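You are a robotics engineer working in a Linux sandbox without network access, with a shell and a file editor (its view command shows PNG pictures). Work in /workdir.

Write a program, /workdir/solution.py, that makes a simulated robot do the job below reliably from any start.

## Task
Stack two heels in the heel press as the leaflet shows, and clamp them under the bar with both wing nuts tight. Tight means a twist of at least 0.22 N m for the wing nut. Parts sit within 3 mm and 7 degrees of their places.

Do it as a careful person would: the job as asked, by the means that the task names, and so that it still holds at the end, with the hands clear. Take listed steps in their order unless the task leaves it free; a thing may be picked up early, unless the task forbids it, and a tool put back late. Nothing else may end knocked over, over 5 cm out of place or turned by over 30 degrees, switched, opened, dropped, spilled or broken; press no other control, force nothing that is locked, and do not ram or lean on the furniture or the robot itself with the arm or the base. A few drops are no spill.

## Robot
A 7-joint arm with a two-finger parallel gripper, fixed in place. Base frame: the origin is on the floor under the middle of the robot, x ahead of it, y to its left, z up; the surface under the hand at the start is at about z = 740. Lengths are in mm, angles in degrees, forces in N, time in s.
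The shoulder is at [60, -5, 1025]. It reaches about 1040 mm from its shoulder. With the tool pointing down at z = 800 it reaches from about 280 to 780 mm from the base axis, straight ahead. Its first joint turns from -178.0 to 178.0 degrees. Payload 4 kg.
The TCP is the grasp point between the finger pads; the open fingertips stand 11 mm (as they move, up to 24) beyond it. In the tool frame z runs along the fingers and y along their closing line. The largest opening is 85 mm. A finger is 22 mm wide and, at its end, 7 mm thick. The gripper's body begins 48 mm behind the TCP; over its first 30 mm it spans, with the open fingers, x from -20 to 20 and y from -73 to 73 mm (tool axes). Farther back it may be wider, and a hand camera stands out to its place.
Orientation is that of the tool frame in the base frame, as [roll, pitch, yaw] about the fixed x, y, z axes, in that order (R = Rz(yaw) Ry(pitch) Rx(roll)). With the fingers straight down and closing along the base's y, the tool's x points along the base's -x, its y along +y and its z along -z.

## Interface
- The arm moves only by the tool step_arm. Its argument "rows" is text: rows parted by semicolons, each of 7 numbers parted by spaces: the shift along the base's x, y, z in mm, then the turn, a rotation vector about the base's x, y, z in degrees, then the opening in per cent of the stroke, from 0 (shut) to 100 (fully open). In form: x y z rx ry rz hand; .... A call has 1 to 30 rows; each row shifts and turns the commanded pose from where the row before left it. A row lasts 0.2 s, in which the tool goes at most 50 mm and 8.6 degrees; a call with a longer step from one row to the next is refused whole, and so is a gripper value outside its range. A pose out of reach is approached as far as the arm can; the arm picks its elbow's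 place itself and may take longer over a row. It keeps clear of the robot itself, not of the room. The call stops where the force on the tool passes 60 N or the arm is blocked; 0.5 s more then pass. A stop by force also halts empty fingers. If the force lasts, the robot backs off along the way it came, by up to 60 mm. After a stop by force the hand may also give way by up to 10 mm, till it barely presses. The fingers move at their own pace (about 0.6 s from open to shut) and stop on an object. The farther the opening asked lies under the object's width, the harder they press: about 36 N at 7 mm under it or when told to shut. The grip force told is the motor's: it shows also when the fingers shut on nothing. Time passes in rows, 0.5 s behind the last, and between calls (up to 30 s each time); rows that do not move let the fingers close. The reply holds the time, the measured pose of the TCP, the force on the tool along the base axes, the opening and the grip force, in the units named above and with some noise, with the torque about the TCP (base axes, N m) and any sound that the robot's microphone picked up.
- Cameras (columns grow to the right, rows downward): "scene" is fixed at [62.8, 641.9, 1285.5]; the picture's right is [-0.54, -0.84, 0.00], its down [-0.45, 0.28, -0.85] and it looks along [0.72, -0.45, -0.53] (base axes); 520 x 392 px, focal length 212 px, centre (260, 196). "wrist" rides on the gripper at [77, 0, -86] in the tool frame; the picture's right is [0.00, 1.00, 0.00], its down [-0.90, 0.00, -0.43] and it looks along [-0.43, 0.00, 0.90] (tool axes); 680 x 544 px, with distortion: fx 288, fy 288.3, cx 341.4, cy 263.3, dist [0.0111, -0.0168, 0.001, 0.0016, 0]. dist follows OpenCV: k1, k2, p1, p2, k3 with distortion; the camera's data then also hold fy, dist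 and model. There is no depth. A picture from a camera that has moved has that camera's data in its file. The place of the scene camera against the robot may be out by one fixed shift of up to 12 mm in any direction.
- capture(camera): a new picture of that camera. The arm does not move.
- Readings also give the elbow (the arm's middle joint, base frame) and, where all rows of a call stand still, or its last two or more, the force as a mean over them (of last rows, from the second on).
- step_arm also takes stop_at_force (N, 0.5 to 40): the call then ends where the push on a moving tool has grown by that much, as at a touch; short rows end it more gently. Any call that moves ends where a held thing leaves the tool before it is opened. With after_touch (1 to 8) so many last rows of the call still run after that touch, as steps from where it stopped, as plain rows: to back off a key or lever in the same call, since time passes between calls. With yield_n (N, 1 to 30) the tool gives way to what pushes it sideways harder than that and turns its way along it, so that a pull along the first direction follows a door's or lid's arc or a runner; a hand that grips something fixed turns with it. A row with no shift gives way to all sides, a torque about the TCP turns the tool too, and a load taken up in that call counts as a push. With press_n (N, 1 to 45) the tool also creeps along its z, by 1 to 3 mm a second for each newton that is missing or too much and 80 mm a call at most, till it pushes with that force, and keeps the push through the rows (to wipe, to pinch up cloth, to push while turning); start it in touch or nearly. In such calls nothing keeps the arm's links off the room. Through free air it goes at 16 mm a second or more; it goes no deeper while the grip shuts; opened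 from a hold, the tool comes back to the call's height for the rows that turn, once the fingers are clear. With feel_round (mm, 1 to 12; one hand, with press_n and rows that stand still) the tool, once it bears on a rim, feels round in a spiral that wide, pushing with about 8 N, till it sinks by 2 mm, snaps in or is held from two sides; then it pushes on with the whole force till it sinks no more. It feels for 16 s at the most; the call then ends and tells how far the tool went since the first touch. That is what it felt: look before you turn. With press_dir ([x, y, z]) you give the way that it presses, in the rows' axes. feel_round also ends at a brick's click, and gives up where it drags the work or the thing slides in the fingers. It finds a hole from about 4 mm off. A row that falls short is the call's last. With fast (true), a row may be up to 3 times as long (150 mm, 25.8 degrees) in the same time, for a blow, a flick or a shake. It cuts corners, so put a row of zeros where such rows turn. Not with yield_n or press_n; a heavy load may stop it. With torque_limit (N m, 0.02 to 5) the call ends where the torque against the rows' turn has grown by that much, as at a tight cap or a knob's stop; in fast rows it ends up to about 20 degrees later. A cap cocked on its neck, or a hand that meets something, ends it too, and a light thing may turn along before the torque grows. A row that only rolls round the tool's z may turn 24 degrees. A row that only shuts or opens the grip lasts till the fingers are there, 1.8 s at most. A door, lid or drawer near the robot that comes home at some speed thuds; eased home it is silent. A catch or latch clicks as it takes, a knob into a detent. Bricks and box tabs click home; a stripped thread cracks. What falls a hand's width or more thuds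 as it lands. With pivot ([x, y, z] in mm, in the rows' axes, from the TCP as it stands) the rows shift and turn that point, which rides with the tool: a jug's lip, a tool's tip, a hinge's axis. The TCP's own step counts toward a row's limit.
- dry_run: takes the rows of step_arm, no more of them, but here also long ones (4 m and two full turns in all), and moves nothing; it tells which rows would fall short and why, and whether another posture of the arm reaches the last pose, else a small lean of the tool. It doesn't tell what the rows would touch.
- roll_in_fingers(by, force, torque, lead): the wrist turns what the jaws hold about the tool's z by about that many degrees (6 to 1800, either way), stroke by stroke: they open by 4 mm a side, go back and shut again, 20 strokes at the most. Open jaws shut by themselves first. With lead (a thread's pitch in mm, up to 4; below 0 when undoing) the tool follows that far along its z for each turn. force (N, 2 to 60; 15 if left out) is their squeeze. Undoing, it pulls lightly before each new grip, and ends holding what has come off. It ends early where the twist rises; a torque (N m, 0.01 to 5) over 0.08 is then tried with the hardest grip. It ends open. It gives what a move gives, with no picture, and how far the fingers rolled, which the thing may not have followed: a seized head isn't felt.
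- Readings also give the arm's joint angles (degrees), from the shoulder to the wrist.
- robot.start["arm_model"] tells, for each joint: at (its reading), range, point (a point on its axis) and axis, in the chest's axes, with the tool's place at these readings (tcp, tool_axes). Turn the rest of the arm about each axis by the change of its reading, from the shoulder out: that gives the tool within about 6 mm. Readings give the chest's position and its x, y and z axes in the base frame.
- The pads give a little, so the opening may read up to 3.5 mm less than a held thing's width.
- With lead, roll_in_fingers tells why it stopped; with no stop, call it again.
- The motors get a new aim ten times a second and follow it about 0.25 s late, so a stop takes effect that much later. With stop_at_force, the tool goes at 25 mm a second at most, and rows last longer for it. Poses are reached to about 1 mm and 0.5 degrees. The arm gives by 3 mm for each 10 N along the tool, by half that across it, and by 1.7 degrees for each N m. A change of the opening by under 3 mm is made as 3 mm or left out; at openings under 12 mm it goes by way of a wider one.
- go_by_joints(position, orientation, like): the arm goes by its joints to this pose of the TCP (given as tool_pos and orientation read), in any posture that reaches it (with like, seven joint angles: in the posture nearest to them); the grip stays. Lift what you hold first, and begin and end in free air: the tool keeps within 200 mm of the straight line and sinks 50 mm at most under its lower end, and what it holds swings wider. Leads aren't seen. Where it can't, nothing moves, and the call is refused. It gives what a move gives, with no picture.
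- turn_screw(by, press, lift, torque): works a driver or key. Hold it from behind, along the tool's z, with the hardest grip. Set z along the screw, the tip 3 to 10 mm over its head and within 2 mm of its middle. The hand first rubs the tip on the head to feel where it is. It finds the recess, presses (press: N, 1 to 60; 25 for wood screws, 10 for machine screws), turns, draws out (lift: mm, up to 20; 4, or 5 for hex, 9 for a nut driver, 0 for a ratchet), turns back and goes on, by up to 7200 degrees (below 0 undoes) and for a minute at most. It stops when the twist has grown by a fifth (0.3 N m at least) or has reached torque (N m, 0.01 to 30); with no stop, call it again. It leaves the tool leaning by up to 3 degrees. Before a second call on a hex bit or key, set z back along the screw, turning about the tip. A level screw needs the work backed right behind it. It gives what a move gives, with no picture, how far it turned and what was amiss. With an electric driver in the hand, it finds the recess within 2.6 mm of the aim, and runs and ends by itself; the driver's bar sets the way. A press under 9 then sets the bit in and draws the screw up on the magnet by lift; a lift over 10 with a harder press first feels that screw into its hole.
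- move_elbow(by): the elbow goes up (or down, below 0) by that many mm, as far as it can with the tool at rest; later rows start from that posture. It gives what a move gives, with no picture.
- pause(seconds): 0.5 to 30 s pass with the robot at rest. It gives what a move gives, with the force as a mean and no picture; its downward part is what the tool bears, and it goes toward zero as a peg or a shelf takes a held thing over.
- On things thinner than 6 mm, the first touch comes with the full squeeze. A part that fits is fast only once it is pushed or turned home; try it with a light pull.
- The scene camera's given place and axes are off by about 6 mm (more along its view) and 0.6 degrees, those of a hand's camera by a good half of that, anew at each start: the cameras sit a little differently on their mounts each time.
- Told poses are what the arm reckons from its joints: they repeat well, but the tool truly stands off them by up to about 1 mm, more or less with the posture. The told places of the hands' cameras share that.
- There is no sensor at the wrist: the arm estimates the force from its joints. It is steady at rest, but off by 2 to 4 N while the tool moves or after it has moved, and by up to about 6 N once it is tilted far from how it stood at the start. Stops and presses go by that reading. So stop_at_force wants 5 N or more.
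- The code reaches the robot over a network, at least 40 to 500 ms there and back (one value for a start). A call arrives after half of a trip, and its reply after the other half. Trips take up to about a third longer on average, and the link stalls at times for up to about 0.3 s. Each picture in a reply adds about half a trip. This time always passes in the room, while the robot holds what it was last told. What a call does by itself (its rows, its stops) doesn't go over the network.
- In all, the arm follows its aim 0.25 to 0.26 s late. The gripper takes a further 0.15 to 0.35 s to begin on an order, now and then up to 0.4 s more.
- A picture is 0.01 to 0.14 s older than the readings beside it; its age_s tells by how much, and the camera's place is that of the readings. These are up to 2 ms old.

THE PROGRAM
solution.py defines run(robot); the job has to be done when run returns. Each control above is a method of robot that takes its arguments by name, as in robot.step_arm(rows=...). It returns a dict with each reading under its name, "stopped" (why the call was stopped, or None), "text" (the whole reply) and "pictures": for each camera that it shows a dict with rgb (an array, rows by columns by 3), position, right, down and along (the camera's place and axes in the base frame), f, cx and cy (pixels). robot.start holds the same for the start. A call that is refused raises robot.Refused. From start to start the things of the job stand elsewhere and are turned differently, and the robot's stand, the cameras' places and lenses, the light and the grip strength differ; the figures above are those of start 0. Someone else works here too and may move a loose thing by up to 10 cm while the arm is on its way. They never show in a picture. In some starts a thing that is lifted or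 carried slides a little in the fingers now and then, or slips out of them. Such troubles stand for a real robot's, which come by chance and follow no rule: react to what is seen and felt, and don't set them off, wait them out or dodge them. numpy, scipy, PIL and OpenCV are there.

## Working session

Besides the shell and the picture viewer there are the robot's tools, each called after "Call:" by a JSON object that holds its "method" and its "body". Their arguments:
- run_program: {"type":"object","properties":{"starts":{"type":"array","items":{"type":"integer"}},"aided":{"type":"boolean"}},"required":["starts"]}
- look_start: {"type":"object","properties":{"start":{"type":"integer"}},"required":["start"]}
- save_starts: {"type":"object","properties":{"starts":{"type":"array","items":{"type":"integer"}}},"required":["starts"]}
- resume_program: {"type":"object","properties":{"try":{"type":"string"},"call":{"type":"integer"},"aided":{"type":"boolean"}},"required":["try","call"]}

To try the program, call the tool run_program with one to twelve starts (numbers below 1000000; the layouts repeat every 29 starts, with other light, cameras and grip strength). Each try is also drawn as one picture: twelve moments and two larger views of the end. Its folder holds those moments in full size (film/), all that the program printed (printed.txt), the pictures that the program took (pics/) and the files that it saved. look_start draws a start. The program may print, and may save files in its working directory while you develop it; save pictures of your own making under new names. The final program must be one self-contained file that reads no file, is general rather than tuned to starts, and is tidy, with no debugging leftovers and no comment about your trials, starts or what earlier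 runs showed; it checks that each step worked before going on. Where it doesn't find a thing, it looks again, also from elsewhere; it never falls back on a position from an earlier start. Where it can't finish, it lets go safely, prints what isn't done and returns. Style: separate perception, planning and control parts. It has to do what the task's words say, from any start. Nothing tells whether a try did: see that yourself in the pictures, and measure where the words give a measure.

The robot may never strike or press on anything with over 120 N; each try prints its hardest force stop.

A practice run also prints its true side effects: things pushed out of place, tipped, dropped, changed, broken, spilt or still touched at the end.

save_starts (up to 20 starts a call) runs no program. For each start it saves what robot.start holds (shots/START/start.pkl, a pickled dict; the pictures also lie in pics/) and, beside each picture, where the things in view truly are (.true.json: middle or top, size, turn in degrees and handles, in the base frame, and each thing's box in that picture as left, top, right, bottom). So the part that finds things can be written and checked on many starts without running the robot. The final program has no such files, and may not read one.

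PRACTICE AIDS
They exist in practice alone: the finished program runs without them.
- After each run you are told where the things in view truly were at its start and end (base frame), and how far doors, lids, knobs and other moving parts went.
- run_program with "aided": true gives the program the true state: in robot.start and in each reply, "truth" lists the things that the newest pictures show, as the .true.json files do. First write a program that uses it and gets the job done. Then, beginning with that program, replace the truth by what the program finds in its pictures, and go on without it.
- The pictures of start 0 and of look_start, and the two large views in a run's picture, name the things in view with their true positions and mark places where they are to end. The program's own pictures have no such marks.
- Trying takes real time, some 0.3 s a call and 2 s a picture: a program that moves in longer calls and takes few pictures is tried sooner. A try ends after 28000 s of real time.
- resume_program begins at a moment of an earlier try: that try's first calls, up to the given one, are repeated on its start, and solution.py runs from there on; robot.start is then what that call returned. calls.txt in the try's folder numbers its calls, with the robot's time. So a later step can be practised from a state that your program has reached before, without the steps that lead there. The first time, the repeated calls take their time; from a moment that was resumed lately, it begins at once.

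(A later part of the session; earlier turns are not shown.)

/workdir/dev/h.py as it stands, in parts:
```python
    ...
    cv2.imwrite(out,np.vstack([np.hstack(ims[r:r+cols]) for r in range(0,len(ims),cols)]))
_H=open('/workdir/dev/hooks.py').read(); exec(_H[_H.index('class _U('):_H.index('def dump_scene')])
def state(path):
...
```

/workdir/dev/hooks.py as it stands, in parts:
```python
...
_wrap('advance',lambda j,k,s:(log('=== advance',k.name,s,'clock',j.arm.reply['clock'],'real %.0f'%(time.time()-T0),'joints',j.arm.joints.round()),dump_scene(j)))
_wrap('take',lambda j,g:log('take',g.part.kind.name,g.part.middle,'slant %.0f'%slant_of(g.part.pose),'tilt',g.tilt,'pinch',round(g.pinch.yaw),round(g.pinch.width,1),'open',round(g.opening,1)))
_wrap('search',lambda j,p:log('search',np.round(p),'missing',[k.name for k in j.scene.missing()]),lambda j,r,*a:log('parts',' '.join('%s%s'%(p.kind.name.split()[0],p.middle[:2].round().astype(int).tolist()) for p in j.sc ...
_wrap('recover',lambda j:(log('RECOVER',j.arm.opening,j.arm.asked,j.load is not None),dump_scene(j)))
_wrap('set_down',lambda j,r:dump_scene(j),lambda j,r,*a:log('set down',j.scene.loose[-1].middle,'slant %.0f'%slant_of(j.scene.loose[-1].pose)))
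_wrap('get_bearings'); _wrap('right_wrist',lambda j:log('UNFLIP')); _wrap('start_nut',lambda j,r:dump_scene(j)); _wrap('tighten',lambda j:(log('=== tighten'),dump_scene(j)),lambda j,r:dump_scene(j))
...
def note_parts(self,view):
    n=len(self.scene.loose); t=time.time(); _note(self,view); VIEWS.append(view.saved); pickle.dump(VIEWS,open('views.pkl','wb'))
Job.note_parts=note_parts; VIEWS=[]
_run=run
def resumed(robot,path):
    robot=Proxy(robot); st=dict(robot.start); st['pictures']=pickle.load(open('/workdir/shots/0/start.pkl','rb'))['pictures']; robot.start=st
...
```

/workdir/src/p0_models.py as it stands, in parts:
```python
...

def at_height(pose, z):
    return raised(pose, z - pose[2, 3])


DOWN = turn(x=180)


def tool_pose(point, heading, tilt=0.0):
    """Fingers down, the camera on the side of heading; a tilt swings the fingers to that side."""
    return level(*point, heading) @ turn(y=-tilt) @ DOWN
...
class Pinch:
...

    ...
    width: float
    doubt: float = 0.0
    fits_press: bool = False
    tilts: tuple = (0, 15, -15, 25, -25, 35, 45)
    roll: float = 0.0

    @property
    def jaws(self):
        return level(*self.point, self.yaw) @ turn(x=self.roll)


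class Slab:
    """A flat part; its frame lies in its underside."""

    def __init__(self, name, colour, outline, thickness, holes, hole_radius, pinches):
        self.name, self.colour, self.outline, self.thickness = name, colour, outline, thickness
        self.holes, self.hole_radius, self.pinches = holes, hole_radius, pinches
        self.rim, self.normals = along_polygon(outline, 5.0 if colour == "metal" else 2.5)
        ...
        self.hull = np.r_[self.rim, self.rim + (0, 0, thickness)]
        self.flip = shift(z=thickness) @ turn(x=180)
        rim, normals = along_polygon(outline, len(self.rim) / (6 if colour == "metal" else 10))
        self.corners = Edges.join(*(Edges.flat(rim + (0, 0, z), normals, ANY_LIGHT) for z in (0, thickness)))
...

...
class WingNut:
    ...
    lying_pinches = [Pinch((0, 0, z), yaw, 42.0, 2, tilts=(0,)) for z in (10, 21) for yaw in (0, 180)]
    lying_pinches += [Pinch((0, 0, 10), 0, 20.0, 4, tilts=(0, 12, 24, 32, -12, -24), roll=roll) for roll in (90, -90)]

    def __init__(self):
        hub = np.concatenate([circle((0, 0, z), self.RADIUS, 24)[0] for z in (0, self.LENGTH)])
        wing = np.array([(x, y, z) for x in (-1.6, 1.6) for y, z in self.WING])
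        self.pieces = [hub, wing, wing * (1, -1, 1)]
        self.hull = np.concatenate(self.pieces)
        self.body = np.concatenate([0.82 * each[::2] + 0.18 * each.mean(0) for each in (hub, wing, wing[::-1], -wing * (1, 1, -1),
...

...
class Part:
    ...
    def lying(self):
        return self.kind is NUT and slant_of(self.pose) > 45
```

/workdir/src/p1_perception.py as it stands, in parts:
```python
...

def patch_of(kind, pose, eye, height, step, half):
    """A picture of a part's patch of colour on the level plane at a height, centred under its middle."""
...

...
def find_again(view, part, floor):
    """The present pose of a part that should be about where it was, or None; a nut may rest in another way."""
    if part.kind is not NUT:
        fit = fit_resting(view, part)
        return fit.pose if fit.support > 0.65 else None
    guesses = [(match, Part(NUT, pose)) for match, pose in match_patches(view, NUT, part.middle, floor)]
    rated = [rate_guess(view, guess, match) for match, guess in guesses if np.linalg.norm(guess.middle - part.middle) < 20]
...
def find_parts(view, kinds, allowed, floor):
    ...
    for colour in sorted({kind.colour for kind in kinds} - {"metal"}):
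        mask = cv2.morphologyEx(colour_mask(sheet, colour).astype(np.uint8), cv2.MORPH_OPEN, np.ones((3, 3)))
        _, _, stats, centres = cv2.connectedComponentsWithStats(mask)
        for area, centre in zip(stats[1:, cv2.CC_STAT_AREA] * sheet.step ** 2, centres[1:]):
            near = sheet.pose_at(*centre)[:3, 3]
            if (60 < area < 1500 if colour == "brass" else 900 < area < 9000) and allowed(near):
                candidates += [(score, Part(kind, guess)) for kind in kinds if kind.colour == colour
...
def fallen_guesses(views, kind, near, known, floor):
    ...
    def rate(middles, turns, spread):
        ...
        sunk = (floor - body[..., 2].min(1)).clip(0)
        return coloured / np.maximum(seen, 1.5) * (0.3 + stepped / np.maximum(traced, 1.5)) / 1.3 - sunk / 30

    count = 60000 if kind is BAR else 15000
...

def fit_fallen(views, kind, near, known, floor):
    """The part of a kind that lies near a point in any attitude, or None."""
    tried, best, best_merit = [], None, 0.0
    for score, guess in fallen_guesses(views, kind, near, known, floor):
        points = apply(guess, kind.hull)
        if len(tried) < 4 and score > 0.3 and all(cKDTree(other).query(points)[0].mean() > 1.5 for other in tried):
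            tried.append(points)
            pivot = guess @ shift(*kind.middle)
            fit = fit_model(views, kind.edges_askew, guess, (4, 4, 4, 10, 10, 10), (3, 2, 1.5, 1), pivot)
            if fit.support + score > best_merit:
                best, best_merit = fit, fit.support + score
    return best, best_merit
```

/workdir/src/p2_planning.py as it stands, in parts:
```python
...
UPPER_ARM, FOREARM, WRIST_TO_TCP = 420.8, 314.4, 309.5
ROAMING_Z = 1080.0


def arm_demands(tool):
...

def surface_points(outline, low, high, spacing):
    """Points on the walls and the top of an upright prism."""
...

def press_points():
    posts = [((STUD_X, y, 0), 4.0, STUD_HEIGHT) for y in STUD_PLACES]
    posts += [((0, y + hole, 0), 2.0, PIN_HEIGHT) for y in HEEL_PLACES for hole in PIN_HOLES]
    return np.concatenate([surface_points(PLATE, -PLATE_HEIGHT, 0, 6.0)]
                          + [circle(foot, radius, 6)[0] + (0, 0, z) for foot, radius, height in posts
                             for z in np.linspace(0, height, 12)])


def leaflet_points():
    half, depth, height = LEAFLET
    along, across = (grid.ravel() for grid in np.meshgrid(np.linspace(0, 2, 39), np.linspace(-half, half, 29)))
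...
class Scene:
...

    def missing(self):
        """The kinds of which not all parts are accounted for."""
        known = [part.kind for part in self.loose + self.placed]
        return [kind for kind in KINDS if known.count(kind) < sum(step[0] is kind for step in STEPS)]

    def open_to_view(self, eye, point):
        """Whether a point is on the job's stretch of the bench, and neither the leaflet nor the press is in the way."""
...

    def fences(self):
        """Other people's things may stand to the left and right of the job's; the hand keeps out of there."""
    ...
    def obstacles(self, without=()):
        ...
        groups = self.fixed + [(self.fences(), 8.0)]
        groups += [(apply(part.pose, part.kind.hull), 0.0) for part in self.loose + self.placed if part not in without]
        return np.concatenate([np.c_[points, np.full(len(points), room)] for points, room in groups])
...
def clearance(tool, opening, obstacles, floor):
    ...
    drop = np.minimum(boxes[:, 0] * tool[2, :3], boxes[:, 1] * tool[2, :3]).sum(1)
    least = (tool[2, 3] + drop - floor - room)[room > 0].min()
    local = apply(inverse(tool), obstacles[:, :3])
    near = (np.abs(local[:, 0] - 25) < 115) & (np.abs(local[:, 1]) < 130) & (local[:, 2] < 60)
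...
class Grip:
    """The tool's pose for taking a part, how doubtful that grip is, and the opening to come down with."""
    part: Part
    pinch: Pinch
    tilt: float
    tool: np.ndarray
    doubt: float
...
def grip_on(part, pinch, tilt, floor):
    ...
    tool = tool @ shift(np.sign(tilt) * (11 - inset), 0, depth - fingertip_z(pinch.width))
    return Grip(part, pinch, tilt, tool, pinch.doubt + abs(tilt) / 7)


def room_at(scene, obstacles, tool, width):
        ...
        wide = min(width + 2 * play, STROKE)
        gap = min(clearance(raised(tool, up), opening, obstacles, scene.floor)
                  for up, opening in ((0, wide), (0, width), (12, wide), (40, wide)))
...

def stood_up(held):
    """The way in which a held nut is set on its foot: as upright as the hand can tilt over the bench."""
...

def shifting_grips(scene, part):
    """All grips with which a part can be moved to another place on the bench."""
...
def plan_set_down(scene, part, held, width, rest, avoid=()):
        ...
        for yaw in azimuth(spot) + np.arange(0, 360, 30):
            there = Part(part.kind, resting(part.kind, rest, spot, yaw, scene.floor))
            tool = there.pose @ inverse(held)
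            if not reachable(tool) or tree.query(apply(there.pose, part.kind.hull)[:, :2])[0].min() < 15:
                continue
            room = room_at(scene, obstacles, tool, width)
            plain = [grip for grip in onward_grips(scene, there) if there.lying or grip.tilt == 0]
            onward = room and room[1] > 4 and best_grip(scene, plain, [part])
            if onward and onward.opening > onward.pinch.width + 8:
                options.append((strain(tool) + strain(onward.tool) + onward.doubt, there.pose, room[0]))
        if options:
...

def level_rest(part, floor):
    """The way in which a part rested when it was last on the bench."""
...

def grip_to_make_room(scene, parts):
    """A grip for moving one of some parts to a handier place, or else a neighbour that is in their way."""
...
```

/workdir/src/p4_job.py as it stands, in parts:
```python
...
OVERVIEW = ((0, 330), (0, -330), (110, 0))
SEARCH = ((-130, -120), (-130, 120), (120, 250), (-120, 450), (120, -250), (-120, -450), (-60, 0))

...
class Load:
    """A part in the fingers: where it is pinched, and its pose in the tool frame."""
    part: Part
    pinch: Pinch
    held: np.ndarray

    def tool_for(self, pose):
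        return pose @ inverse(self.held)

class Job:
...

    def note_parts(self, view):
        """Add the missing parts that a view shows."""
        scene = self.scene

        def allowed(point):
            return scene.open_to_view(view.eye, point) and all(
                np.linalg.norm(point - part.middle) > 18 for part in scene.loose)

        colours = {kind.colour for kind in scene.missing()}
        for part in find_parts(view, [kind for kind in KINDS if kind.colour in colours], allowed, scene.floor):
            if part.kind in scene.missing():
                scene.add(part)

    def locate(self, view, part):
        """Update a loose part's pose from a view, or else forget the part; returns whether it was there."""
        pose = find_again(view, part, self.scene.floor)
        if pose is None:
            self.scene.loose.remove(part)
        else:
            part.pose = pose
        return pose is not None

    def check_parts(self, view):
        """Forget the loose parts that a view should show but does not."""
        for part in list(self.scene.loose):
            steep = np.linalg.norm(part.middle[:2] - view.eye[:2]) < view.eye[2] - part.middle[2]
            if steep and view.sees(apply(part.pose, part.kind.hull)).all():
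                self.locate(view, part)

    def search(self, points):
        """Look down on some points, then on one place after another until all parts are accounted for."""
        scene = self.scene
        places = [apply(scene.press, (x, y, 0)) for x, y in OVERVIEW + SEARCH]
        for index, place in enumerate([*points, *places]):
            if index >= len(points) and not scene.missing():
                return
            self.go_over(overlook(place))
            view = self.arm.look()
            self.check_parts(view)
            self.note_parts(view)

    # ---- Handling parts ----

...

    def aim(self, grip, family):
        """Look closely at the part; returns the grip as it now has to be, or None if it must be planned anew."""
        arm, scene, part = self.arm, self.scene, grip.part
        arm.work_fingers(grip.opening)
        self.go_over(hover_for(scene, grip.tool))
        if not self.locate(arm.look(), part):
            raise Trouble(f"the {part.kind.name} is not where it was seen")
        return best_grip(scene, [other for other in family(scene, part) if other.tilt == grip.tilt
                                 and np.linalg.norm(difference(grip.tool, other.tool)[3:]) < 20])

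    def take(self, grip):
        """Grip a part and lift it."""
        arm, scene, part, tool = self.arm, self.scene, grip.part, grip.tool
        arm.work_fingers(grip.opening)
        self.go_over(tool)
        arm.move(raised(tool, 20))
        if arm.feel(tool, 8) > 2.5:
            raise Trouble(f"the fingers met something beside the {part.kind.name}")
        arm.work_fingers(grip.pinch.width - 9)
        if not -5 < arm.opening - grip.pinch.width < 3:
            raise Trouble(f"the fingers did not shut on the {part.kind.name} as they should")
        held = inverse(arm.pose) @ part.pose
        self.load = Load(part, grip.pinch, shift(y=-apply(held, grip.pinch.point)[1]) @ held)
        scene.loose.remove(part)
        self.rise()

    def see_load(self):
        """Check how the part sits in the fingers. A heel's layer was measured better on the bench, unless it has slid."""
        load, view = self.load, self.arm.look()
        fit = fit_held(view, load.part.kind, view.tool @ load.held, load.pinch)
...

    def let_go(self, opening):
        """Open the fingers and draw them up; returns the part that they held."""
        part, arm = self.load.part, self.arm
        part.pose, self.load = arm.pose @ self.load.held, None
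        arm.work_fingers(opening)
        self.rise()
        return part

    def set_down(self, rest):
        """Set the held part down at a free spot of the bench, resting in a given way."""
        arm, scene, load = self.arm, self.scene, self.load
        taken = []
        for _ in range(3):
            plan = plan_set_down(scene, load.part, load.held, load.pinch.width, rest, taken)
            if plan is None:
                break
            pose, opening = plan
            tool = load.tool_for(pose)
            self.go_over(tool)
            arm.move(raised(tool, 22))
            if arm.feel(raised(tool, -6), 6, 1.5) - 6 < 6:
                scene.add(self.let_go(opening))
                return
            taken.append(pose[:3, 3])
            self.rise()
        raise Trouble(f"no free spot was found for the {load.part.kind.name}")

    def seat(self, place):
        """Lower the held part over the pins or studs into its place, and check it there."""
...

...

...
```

```bash
cd /workdir; cat > /tmp/t.py <<'E'
exec(open('/workdir/dev/h.py').read())
def hole(view,pose):
    z=TIP.thickness*(apply(inverse(pose),view.eye)[2]>4)
    light=cv2.GaussianBlur(Sheet(view,pose@shift(z=z),3,18,0.5).rgb.mean(2),(0,0),1.5)
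    c=light[6]; return [round(float(0),0)][:0]+[round(float(light[3:10,0].mean()*0),2)][:0]
def hole(view,pose):
    z=TIP.thickness*(apply(inverse(pose),view.eye)[2]>4)
    line=Sheet(view,pose@shift(z=z),1,17,1.0).rgb.mean((1,2))
    return max(line[6:9].mean(),line[26:29].mean())/np.median(line)
R=[]
for f in sorted(glob.glob('runs/026*/fits/*rest.pkl')):
    d=pickle.load(open(f,'rb'))
    if d['kind'].startswith('rubber') and d['pose'] is not None: d=loadfit(f); R.append(hole(d['v'],d['pose']))
print(np.sort(R))
for f,near in (('13/drop_metal',(675,-426,744)),('14/drop_black',None),('16/drop_black',0),('17/drop_black',None),('15/drop_black',None)):
    d=drop('runs/027_start%s.pkl'%f); sc=d['scene']
    near=np.array(d['true']['centre'] if near is None else apply(sc.press,(-42,-4,10)) if near==0 else near)
    fit,m=fit_fallen(d['V'][1:],TIP,near,sc.loose+sc.placed,sc.floor)
    print(f,round(m,2),[(round(hole(v,fit.pose),2),bool(v.sees(apply(fit.pose,TIP.hull)).all())) for v in d['V']])
E
python3 /tmp/t.py
```

```text
[1.   1.01 1.01 1.01 1.01 1.01 1.02 1.02 1.02 1.02 1.02 1.02 1.03 1.03 1.04 1.04 1.05 1.06 1.11]
13/drop_metal 1.9 [(np.float32(0.72), True), (np.float32(0.39), True), (np.float32(0.66), True), (np.float32(1.02), False), (np.float32(1.0), False)]
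14/drop_black 1.93 [(np.float32(0.74), True), (np.float32(0.4), False), (np.float32(0.56), True), (np.float32(0.61), True), (np.float32(0.56), True)]
16/drop_black 1.82 [(np.float32(0.65), True), (np.float32(0.55), False), (np.float32(0.3), True), (np.float32(0.3), True), (np.float32(0.45), True)]
17/drop_black 1.62 [(np.float32(1.0), True), (np.float32(1.01), True), (np.float32(1.01), True), (np.float32(1.02), True), (np.float32(1.01), True)]
15/drop_black 1.87 [(np.float32(1.02), True), (np.float32(1.02), True), (np.float32(1.02), True), (np.float32(1.01), False), (np.float32(1.0), False)]
```

```bash
cd /workdir; cp -r src /tmp/src_ctx4a; python3 - <<'E'
exec(open('dev/ed.py').read())
edit('src/p0_models.py',
('''def at_height(pose, z):
    return raised(pose, z - pose[2, 3])
''','''def at_height(pose, z):
    return raised(pose, z - pose[2, 3])


def backed(tool, by):
    """A tool pose drawn back from a grip: upward, as far as that goes without moving toward either finger."""
    up = (0, 0, 1) - tool[2, 1] * tool[:3, 1]
    return shift(*(by * up / np.linalg.norm(up))) @ tool
'''),
('''class Slab:
    """A flat part; its frame lies in its underside."""
''','''class Slab:
    """A flat part; its frame lies in its underside.

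    Its hull is points on its rims; the shell adds some on its top, and the body lies inside.
    """
'''),
('''        self.flip = shift(z=thickness) @ turn(x=180)
''','''        self.shell = np.concatenate([self.hull] + [(self.rim - inset * self.normals)[::2] + (0, 0, thickness) for inset in (7, 14)])
        self.flip = shift(z=thickness) @ turn(x=180)
        self.fallen_pinches = pinches + [Pinch(tuple(self.middle), 0, thickness, 1, roll=roll) for roll in (90, -90)]
'''),
('''roll=roll) for roll in (90, -90)]

    def __init__(self):''','''roll=roll) for roll in (90, -90)]
    fallen_pinches = pinches + lying_pinches[-2:] + [Pinch((0, 0, 7), yaw, 2 * 8.5, 1) for yaw in (90, -90)]

    def __init__(self):'''),
('self.hull = np.concatenate(self.pieces)','self.hull = self.shell = np.concatenate(self.pieces)'),
('''        return self.kind is NUT and slant_of(self.pose) > 45''','''        return self.kind is NUT and slant_of(self.pose) > 45

    @property
    def wrong_way_up(self):
        return self.lying or self.flipped

    def lean(self, pose):
        """By how much the part would be off the right way up in a pose; only the nut and the tip have a top."""
        slant = slant_of(pose)
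        return 180 - slant if self.flipped or (slant > 90 and self.kind not in (NUT, TIP)) else slant'''))

cut('src/p1_perception.py','def fit_fallen(',None,'''def fit_fallen(views, kind, near, known, floor):
    """The merit and the pose of a part of a kind that lies near a point in any attitude; the merit may be 0."""
    tried, found = [], [(0.0, None)]
    for score, guess in fallen_guesses(views, kind, near, known, floor):
        points = apply(guess, kind.hull)
        if len(tried) < 4 and score > 0.4 and all(mismatch(points, other).mean() > 1.5 for other in tried):
            tried.append(points)
            fit = fit_model(views, kind.edges_askew, guess, (4, 4, 4, 10, 10, 10), (3, 2, 1.5, 1), guess @ shift(*kind.middle))
            if fit.support > 0.55 and fit.seen > 0.3:
                found.append((fit.support + score, fit.pose))
    return max(found, key=lambda item: item[0])


def mismatch(points, others):
    return cKDTree(others).query(points)[0]


def is_flipped(view, part):
    """Whether a heel tip has its ribs away from its z axis: the other face shows two dark holes."""
    above = apply(inverse(part.pose), view.eye)[2] > TIP.thickness / 2
    line = Sheet(view, part.pose @ shift(z=TIP.thickness * above), 1, 17, 1.0).rgb.mean((1, 2))
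    return above == (max(line[16 + int(y):19 + int(y)].mean() for y in PIN_HOLES) < 0.86 * np.median(line))


def find_fallen(views, kinds, near, known, floor):
    """The part of one of some kinds that close views show near a point, or None."""
    _, pose, kind = max(((*fit_fallen(views, kind, near, known, floor), kind) for kind in kinds), key=lambda item: item[0])
    if pose is None:
        return None
    part = Part(kind, pose if kind is NUT or pose[2, 2] > 0 else pose @ kind.flip, askew=True)
    points = apply(part.pose, kind.hull)
    view = max(views, key=lambda each: each.sees(points).mean() + abs(apply(inverse(part.pose), each.eye)[2]) / 1000)
    rest = find_again(view, Part(kind, resting(kind, np.eye(4), part.middle, yaw_of(part.pose), floor)), floor)
    if rest is not None and mismatch(points, apply(rest, kind.hull)).max() < 3.5:
        part = Part(kind, rest)
    part.flipped = kind is TIP and is_flipped(view, part)
    return part


def stains(view, colour, known, floor):
    """Points at which a view shows a patch of a colour that no known part accounts for, the largest first."""
    span = 1.3 * (view.eye[2] - floor)
    sheet = Sheet(view, shift(*view.eye[:2], floor + 20), span, span, span / 330)
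    least, most = {"brass": (40, 1500), "metal": (0, 0)}.get(colour, (200, 9000))
    return [point for area, point in blobs(sheet, unexplained(sheet, colour, known) > 0.7) if least < area < most]
''')
edit('src/p1_perception.py',
('''        mask = cv2.morphologyEx(colour_mask(sheet, colour).astype(np.uint8), cv2.MORPH_OPEN, np.ones((3, 3)))
        _, _, stats, centres = cv2.connectedComponentsWithStats(mask)
        for area, centre in zip(stats[1:, cv2.CC_STAT_AREA] * sheet.step ** 2, centres[1:]):
            near = sheet.pose_at(*centre)[:3, 3]
''','''        for area, near in blobs(sheet, colour_mask(sheet, colour)):
'''),
('''def patch_of(''','''def blobs(sheet, mask):
    """The area and the middle of each patch in a mask, the largest first."""
    mask = cv2.morphologyEx(mask.astype(np.uint8), cv2.MORPH_OPEN, np.ones((3, 3)))
    _, _, stats, centres = cv2.connectedComponentsWithStats(mask)
    areas = stats[1:, cv2.CC_STAT_AREA] * sheet.step ** 2
    return [(areas[index], sheet.pose_at(*centres[1 + index])[:3, 3]) for index in np.argsort(-areas)]


def patch_of('''),
('''        return coloured / np.maximum(seen, 1.5) * (0.3 + stepped / np.maximum(traced, 1.5)) / 1.3 - sunk / 30
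''','''        clash = (8 - mismatch(middles, [part.middle for part in known] + [(0, 0, 0)])).clip(0)
        return coloured / np.maximum(seen, 1.5) * (0.3 + stepped / np.maximum(traced, 1.5)) / 1.3 - sunk / 30 - clash / 8
'''))

cut('src/p2_planning.py','def surface_points(','def leaflet_points(','''def press_points():
    posts = [((STUD_X, y, 0), 4.0, STUD_HEIGHT) for y in STUD_PLACES]
    posts += [((0, y + hole, 0), 2.0, PIN_HEIGHT) for y in HEEL_PLACES for hole in PIN_HOLES]
    top = np.stack(np.meshgrid(*(np.linspace(-half, half, half // 3) for half in PLATE[1].astype(int)), 0), -1).reshape(-1, 3)
    walls = [along_polygon(PLATE, 6.0)[0] - (0, 0, z) for z in np.linspace(0, PLATE_HEIGHT, 4)]
    return np.concatenate([top, *walls] + [circle(foot, radius, 6)[0] + (0, 0, z) for foot, radius, height in posts
                                           for z in np.linspace(0, height, 12)])


''')
cut('src/p2_planning.py','    def open_to_view(','    def fences(','''    def in_sight(self, eye, point, on_bench):
        """Whether a point is on the job's stretch of the bench, with no leaflet in the way; if on the bench, no press either."""
        x, y, _ = apply(inverse(self.press), point)
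        ray = point + np.linspace(0, 1, 80)[:, None] * (eye - point)
        hidden = (np.abs(apply(inverse(self.press), ray)) < (*PLATE[1], 30)).all(1) & on_bench
        if self.leaflet is not None:
            depth, across, z = apply(inverse(self.leaflet), ray).T
            hidden |= (abs(across) < LEAFLET[0]) & (z < LEAFLET[2] * (1 - abs(depth / LEAFLET[1] - 1)))
        return abs(y) < 570 and abs(x) < 380 and not hidden.any()

    def lies_free(self, part):
        """Whether a part is so far from other things that it cannot be leaning on them."""
        points = self.obstacles([part])
        return mismatch(apply(part.pose, part.kind.hull)[:, :2], points[points[:, 2] < self.floor + 25, :2]).min() > 3.5

''')
edit('src/p2_planning.py',
('''        known = [part.kind for part in self.loose + self.placed]
''','''        known = [part.kind for part in self.known]
'''),
('''    def missing(self):''','''    @property
    def known(self):
        return self.loose + self.placed

    def missing(self):'''),
('''apply(part.pose, part.kind.hull), 0.0) for part in self.loose + self.placed if''','''apply(part.pose, part.kind.shell), 0.0) for part in self.known if'''),
('''    least = (tool[2, 3] + drop - floor - room)[room > 0].min()
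''','''    heights = tool[2, 3] + drop - floor
    least = (heights - room)[(room > 0) | (heights < -1)].min()
'''),
('''    """The tool's pose for taking a part, how doubtful that grip is, and the opening to come down with."""
''','''    """The tool's pose for taking a part, how doubtful that grip is, and the opening to come down with.

    The rest is the attitude in which the part can be set down on the bench again.
    """
'''),
('''    doubt: float
    opening''','''    doubt: float
    rest: np.ndarray
    opening'''),
('''    return Grip(part, pinch, tilt, tool, pinch.doubt + abs(tilt) / 7)
''','''    rest = inverse(level(*part.pose[:2, 3], floor, yaw_of(part.pose))) @ part.pose if part.lying else np.eye(4)
    return Grip(part, pinch, tilt, tool, pinch.doubt + abs(tilt) / 7, rest)
'''),
('clearance(raised(tool, up), opening','clearance(backed(tool, up), opening'))
cut('src/p2_planning.py','def stood_up(','def shifting_grips(','''ATTITUDES = np.array([turn(x=roll) @ tool_pose((0, 0, 0), 0, tilt) for roll in (0, 40, -40) for tilt in range(-54, 63, 2)])


def righted(grip):
    """A grip with the rest that brings its part nearest to the right way up, as far as the hand can lean over the bench.

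    A part that is let go with some lean drops the rest of the way; if the lean is too great, the doubt is too.
    """
    part, poses = grip.part, ATTITUDES @ grip.held
    leans = np.array([part.lean(pose) for pose in poses])
    for index in np.argsort(leans + 25 * np.abs(ATTITUDES[:, 2, 1]) + 3 * ATTITUDES[:, 2, 2]):
        height = -apply(poses[index], part.kind.hull)[:, 2].min()
        if clearance(raised(ATTITUDES[index], height), grip.pinch.width + 9, np.zeros((0, 4)), 0) > 5:
            share = leans[index] / (39 if part.kind is NUT else 62 if part.kind is BAR else 77)
            return replace(grip, rest=raised(poses[index], height), doubt=grip.doubt + 10 * share ** 2 + HOPELESS * (share > 1))
    return replace(grip, doubt=np.inf)


def onward_grips(scene, part):
    """Grips with which a part can go straight to the press; if it is the wrong way up, those that can right it."""
    if not part.wrong_way_up:
        return [grip_on(part, pinch, tilt, scene.floor) for pinch in part.kind.pinches if pinch.fits_press
                for tilt in ((0,) if part.kind is NUT else (0, 10))]
    tilts = (-30, -20, -10, 0, 20, 28, 35, 45, 55) if part.lying else (52, 58)
    grips = [righted(grip_on(part, pinch, tilt, scene.floor)) for pinch in part.kind.pinches[:4] for tilt in tilts]
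    return [grip for grip in grips if grip.doubt < HOPELESS]


def askew_grips(scene, part):
    """Grips on a part in any attitude: for each pinch that is not too steep and each tilt, the deepest one with room.

    The fingers can also take a nut's wings level, if they reach down to the lower one.
    """
    own = np.c_[apply(part.pose, part.kind.hull), np.zeros(len(part.kind.hull))]
    obstacles, grips = scene.obstacles([part]), []
    for pinch, tilt in itertools.product(part.kind.fallen_pinches, (0, 15, -15, 30, -30, 45)):
        jaws = part.pose @ pinch.jaws
        slope = np.degrees(np.arcsin(jaws[2, 1]))
        ways = [(slope, depth) for depth in (9, 7, 5, 3.8, 2)] + [(0, 7)] * (part.kind is NUT and abs(slope) < 25)
        for roll, depth in ways * (abs(slope) < 45):
            tool = level(*jaws[:3, 3], yaw_of(jaws)) @ turn(x=roll) @ tool_pose((0, 0, 0), 0, tilt)
            tool = tool @ shift(tilt / 9, 0, depth - fingertip_z(pinch.width))
            if clearance(tool, pinch.width + 5, obstacles, scene.floor) > 1.2 < clearance(tool, pinch.width + 12, own, 0):
                doubt = pinch.doubt + (abs(tilt) + abs(slope)) / 10 + max(0, 5 - depth)
                grips.append(righted(Grip(part, pinch, tilt, tool, doubt, np.eye(4))))
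                break
    return grips


''')
edit('src/p2_planning.py',
('ROAMING_Z = 1080.0\n','ROAMING_Z = 1080.0\nHOPELESS = 30.0  # The doubt of a grip that cannot do what it is meant for.\n'),
('''            plain = [grip for grip in onward_grips(scene, there) if there.lying or grip.tilt == 0]
''','''            if part.kind is not NUT:
                there = Part(part.kind, resting(part.kind, np.eye(4), spot, yaw, scene.floor), flipped=part.lean(rest) > 90)
            plain = [grip for grip in onward_grips(scene, there) if there.wrong_way_up or grip.tilt == 0]
'''),
('''            there = Part(part.kind, resting(part.kind, rest, spot, yaw, scene.floor))
            tool = there.pose @ inverse(held)
''','''            pose = resting(part.kind, rest, spot, yaw, scene.floor)
            there, tool = Part(part.kind, pose), pose @ inverse(held)
'''),
('onward.doubt, there.pose, room[0]))','onward.doubt, pose, room[0]))'))
cut('src/p2_planning.py','def level_rest(','def grip_to_make_room(','')
cut('src/p2_planning.py','def grip_to_make_room(',None,'''def moving_grips(scene, part):
    return (askew_grips if part.askew else shifting_grips)(scene, part)


def next_grip(scene, kind):
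    """The grip that brings the job on, and the family that it is of; or None.

    What has fallen is put on the bench first. A part that cannot go to the press as it lies is moved
    to a handier place, and if it cannot be gripped at all, a neighbour is.
    """
    fallen = sorted((part for part in scene.loose if part.askew), key=lambda part: -part.middle[2])
    parts = fallen or sorted((part for part in scene.loose if part.kind is kind), key=lambda part: part.wrong_way_up)
    pairs = sorted(itertools.product(parts, scene.loose), key=lambda pair: distance(pair[0].pose, pair[1].pose))
    neighbours = [other for part, other in pairs if other not in parts and distance(part.pose, other.pose) < 170]
    choices = [(part, onward_grips) for part in parts if not part.askew] + [(part, moving_grips) for part in parts + neighbours]
    for part, family in choices:
        grip = best_grip(scene, family(scene, part))
        if grip is not None:
            return grip, family
    return None
''')

cut('src/p4_job.py','    def note_parts(','    # ---- Handling parts','''    def note_parts(self, view):
        """Add the missing parts that a view shows lying free; returns the colours and places of those that do not."""
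        scene, doubtful = self.scene, []

        def allowed(point):
            return scene.in_sight(view.eye, point, on_bench=True) and all(
                np.linalg.norm(point - part.middle) > 18 for part in scene.loose)

        colours = {kind.colour for kind in scene.missing()}
        for part in find_parts(view, [kind for kind in KINDS if kind.colour in colours], allowed, scene.floor):
            if not scene.lies_free(part):
                doubtful.append((part.kind.colour, part.middle))
            elif part.kind in scene.missing():
                scene.add(part)
        return doubtful

    def locate(self, view, part):
        """Update a resting part's pose from a view, or else forget the part; returns whether it was there."""
        pose = find_again(view, part, self.scene.floor)
        if pose is None:
            self.scene.loose.remove(part)
        else:
            part.pose = pose
        return pose is not None

    def check_parts(self, view, place):
        """Forget the loose parts about a place that a view should show but does not."""
        for part in list(self.scene.loose):
            if np.linalg.norm(part.middle[:2] - place[:2]) < 200 and view.sees(apply(part.pose, part.kind.hull)).all():
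                if part.askew:
                    self.scene.loose.remove(part)
                else:
                    self.locate(view, part)

    def inspect(self, colour, point):
        """Look closely and from several sides for a missing part of a colour, however it lies."""
        scene, views = self.scene, []
        kinds = [kind for kind in scene.missing() if kind.colour == colour]
        for pose in viewpoints(scene, point) if kinds else ():
            self.go_over(pose)
            views.append(self.arm.look())
        part = find_fallen(views, kinds, point, scene.known, scene.floor) if len(views) > 1 else None
        if part is not None:
            scene.add(part)

    def search(self, points):
        """Look down on some points, then on one place after another until all parts are accounted for.

        If none is missing at first, something may have been moved. Last of all, the press is looked at closely.
        """
        scene, inspected = self.scene, []
        complete = not scene.missing()
        places = [apply(scene.press, (x, y, 0)) for x, y in SEARCH + OVERVIEW]
        for index, place in enumerate([*points, *places]):
            if index >= len(points) and not scene.missing():
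                return
            self.go_over(overlook(place))
            view = self.arm.look()
            if complete and index < len(points):
                self.check_parts(view, place)
            suspects = self.note_parts(view)
            suspects += [(kind.colour, point) for kind in scene.missing()
                         for point in stains(view, kind.colour, scene.known, scene.floor)
                         if scene.in_sight(view.eye, point, on_bench=False)]
            suspects += [(BAR.colour, place)] * (index <= len(points))
            for colour, point in suspects:
                if all(colour != other or np.linalg.norm(point[:2] - done[:2]) > 30 for other, done in inspected):
                    inspected.append((colour, point))
                    self.inspect(colour, point)
        for kind, side in STEPS:
            if kind in scene.missing():
                self.inspect(kind.colour, scene.place_of(kind, side)[:3, 3])

''')
cut('src/p4_job.py','    def aim(','    def see_load(','''    def aim(self, grip, family):
        """Look closely at a resting part; returns the grip as it now has to be, or None if it must be planned anew."""
        arm, scene, part = self.arm, self.scene, grip.part
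        arm.work_fingers(grip.opening)
        self.go_over(hover_for(scene, grip.tool))
        view = arm.look()
        if not self.locate(view, part):
            raise Trouble(f"the {part.kind.name} is not where it was seen")
        part.flipped = part.kind is TIP and is_flipped(view, part)
        return best_grip(scene, [other for other in family(scene, part) if other.tilt == grip.tilt
                                 and np.linalg.norm(difference(grip.tool, other.tool)[3:]) < 20])

    def take(self, grip):
        """Grip a part and lift it."""
        arm, scene, part, tool = self.arm, self.scene, grip.part, grip.tool
        arm.work_fingers(grip.opening)
        self.go_over(backed(tool, 20))
        arm.move(backed(tool, 20))
        if arm.feel(tool, 8) > 2.5:
            raise Trouble(f"the fingers met something beside the {part.kind.name}")
        arm.work_fingers(max(0, grip.pinch.width - 9))
        if not -5 < arm.opening - grip.pinch.width < 3:
            raise Trouble(f"the fingers did not shut on the {part.kind.name} as they should")
        held = inverse(arm.pose) @ part.pose
        self.load = Load(part, grip.pinch, shift(y=-apply(held, grip.pinch.point)[1]) @ held, grip.rest)
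        scene.loose.remove(part)
        self.rise()

''')
cut('src/p4_job.py','    def let_go(','    def seat(','''    def let_go(self, opening):
        """Open the fingers and draw them back; returns the part that they held."""
        load, arm = self.load, self.arm
        part, self.load = Part(load.part.kind, arm.pose @ load.held), None
        part.flipped = load.part.lean(part.pose) > 90 and part.kind is TIP
        arm.work_fingers(opening)
        if abs(arm.aim[2, 1]) > 0.2:
            arm.move(backed(arm.aim, 30), 5)
        self.rise()
        return part

    def set_down(self):
        """Set the held part down at a free spot of the bench; if it drops over there, look how it has come to lie."""
        arm, scene, load = self.arm, self.scene, self.load
        taken = []
        for _ in range(3):
            plan = plan_set_down(scene, load.part, load.held, load.pinch.width, load.rest, taken)
            if plan is None:
                break
            pose, opening = plan
            tool = load.tool_for(pose)
            self.go_over(tool)
            arm.move(raised(tool, 22))
            if arm.feel(raised(tool, -6), 6, 1.5) - 6 < 6:
                part = self.let_go(opening)
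                if part.kind is NUT or not load.part.askew and slant_of(pose) < 1:
                    scene.add(part)
                else:
                    self.search([part.middle])
                return
            taken.append(pose[:3, 3])
            self.rise()
        raise Trouble(f"no free spot was found for the {load.part.kind.name}")

''')
cut('src/p4_job.py','''        parts = sorted((part for part in scene.loose if part.kind is kind)''','    def get_clear(','''        if all(part.kind is not kind for part in scene.loose):
            raise Trouble(f"no {kind.name} was found")
        plan = next_grip(scene, kind)
        if plan is None:
            raise Trouble(f"the fingers have no room at the {kind.name}")
        grip, family = plan
        scene.failures.append(grip.manner)
        grip = grip if grip.part.askew else self.aim(grip, family)
        if grip is None:
            return False
        self.take(grip)
        onward = family is onward_grips and not grip.part.wrong_way_up
        if onward:
            self.see_load()
            (self.start_nut if kind is NUT else self.seat)(place)
        else:
            self.set_down()
        scene.failures.clear()
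        return onward

''')
edit('src/p4_job.py',
('''    """A part in the fingers: where it is pinched, and its pose in the tool frame."""''','''    """A part in the fingers: where it is pinched, its pose in the tool frame, and how it can be set down."""'''),
('''    held: np.ndarray

''','''    held: np.ndarray
    rest: np.ndarray

'''),
('self.set_down(level_rest(self.load.part, self.scene.floor))','self.set_down()'),
('SEARCH = ((-130, -120), (-130, 120), (120, 250), (-120, 450), (120, -250), (-120, -450), (-60, 0))','SEARCH = ((0, 0), (-130, -200), (-130, 200), (120, 250), (-120, 450), (120, -250), (-120, -450))'))
edit('dev/hooks.py',
("_wrap('set_down',lambda j,r:dump_scene(j),lambda j,r,*a:log('set down',j.scene.loose[-1].middle,'slant %.0f'%slant_of(j.scene.loose[-1].pose)))",
 "_wrap('set_down',lambda j:(dump_scene(j),log('set down slant %.0f'%slant_of(j.load.rest),'tool slant %.0f'%(180-slant_of(j.load.tool_for(j.load.rest))))))"),
("n=len(self.scene.loose); t=time.time(); _note(self,view); VIEWS.append(view.saved); pickle.dump(VIEWS,open('views.pkl','wb'))","r=_note(self,view); VIEWS.append(view.saved); pickle.dump(VIEWS,open('views.pkl','wb')); return r"),
("'pinch',round(g.pinch.yaw),","'roll %.0f'%np.degrees(np.arcsin(g.tool[2,1])),'askew'*g.part.askew,'flipped'*g.part.flipped,'pinch',round(g.pinch.yaw),"),
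("_run=run\n","""_ff=find_fallen
def find_fallen(views,kinds,near,known,floor):
    p=_ff(views,kinds,near,known,floor)
    log('inspect',kinds[0].name,np.round(near),len(views),p and (p.middle,'slant %.0f'%slant_of(p.pose),'askew'*p.askew,'flipped'*p.flipped))
    _P(open('fits/%03d_fallen.pk'%CALLS[0],'wb')).dump(dict(views=[v.saved for v in views],kinds=kinds,near=near,known=known,floor=floor,part=p))
    if p: overlay(views[0],p.kind.edges_askew,p.pose,'fallen')
    return p
os.makedirs('fits',exist_ok=True)
_run=run
"""))
E
grep -n "stood_up\|level_rest\|open_to_view\|surface_points" src/*.py
cat > dev/t_fall2.py <<'E'
exec(open('/workdir/dev/h.py').read())
for f in sorted(glob.glob(sys.argv[1]+'_*/drop_*.pkl')):
    d=drop(f); t=d['true']; sc=d['scene']; k=d['kind']; sc.fixed[0]=(apply(sc.press,press_points()),0.0)
    if not t: continue
    v=d['V'][0]; S=[p for p in stains(v,k.colour,sc.known,sc.floor) if sc.in_sight(v.eye,p,False)]
    near=min(S,key=lambda p:np.linalg.norm(p-t['centre'])) if S else d['pt']
    t0=time.time(); p=find_fallen(d['V'][1:],[k],near,sc.known,sc.floor); t1=time.time()
    print(f[14:-4],'stains',[int(np.linalg.norm((s-t['centre'])[:2])) for s in S],end=' ')
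    if p is None: print('NONE'); continue
    sc.add(p); g=best_grip(sc,(moving_grips if p.askew else onward_grips)(sc,p)) or best_grip(sc,moving_grips(sc,p))
    print('err %.1f'%np.linalg.norm(p.middle-t['centre']),'askew'*p.askew,'flipped'*p.flipped,'slant %.0f'%slant_of(p.pose),end=' ')
    if g is None: print('NO GRIP'); continue
    sc.loose.remove(p); r=plan_set_down(sc,p,g.held,g.pinch.width,g.rest); T=g.rest@inverse(g.held)
    print('| w%.0f tilt %d roll %.0f depth %.1f open %.0f doubt %.0f'%(g.pinch.width,g.tilt,np.degrees(np.arcsin(g.tool[2,1])),fingertip_z(g.pinch.width)-apply(g.held,g.pinch.point)[2],g.opening-g.pinch.width,g.doubt),
      '-> lean %.0f tool %.0f/%.0f'%(p.lean(g.rest),180-slant_of(T),np.degrees(np.arcsin(T[2,1]))),'spot' if r else 'NOSPOT','%.0fs'%(time.time()-t1))
E
python3 dev/t_fall2.py runs/027
```

```text
13/drop_black stains [6, 211, 233, 249, 82, 697] Traceback (most recent call last):
  File "/workdir/dev/t_fall2.py", line 10, in <module>
    sc.add(p); g=best_grip(sc,(moving_grips if p.askew else onward_grips)(sc,p)) or best_grip(sc,moving_grips(sc,p))
                              ~~~~~~~~~~~~~~~~~~~~~~~~~~~~~~~~~~~~~~~~~~~^^^^^^
  File "<string>", line 1339, in moving_grips
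  File "<string>", line 1199, in askew_grips
TypeError: can't multiply sequence by non-int of type 'numpy.bool'
```

```bash
cd /workdir; ls; ls src dev; wc -l src/*
```

```text
dev
pics
runs
shots
solution.py
src
start0
dev:
ba.py
build.sh
cam.py
ed.py
exp_drop.py
exp_nut.py
exp_nut2.py
exp_post.py
exp_survey.py
exp_tight.py
exp_touch.py
h.py
hooks.py
lg.sh
lib0.py
lib1.py
mont.py
t_bias.py
t_cal.py
t_fall.py
t_fall2.py
t_nut.py
t_parts.py
t_plan.py
t_plate.py

src:
p0_models.py
p1_perception.py
p2_planning.py
p3_control.py
p4_job.py
  406 src/p0_models.py
  529 src/p1_perception.py
  422 src/p2_planning.py
  113 src/p3_control.py
  445 src/p4_job.py
 1915 total
```

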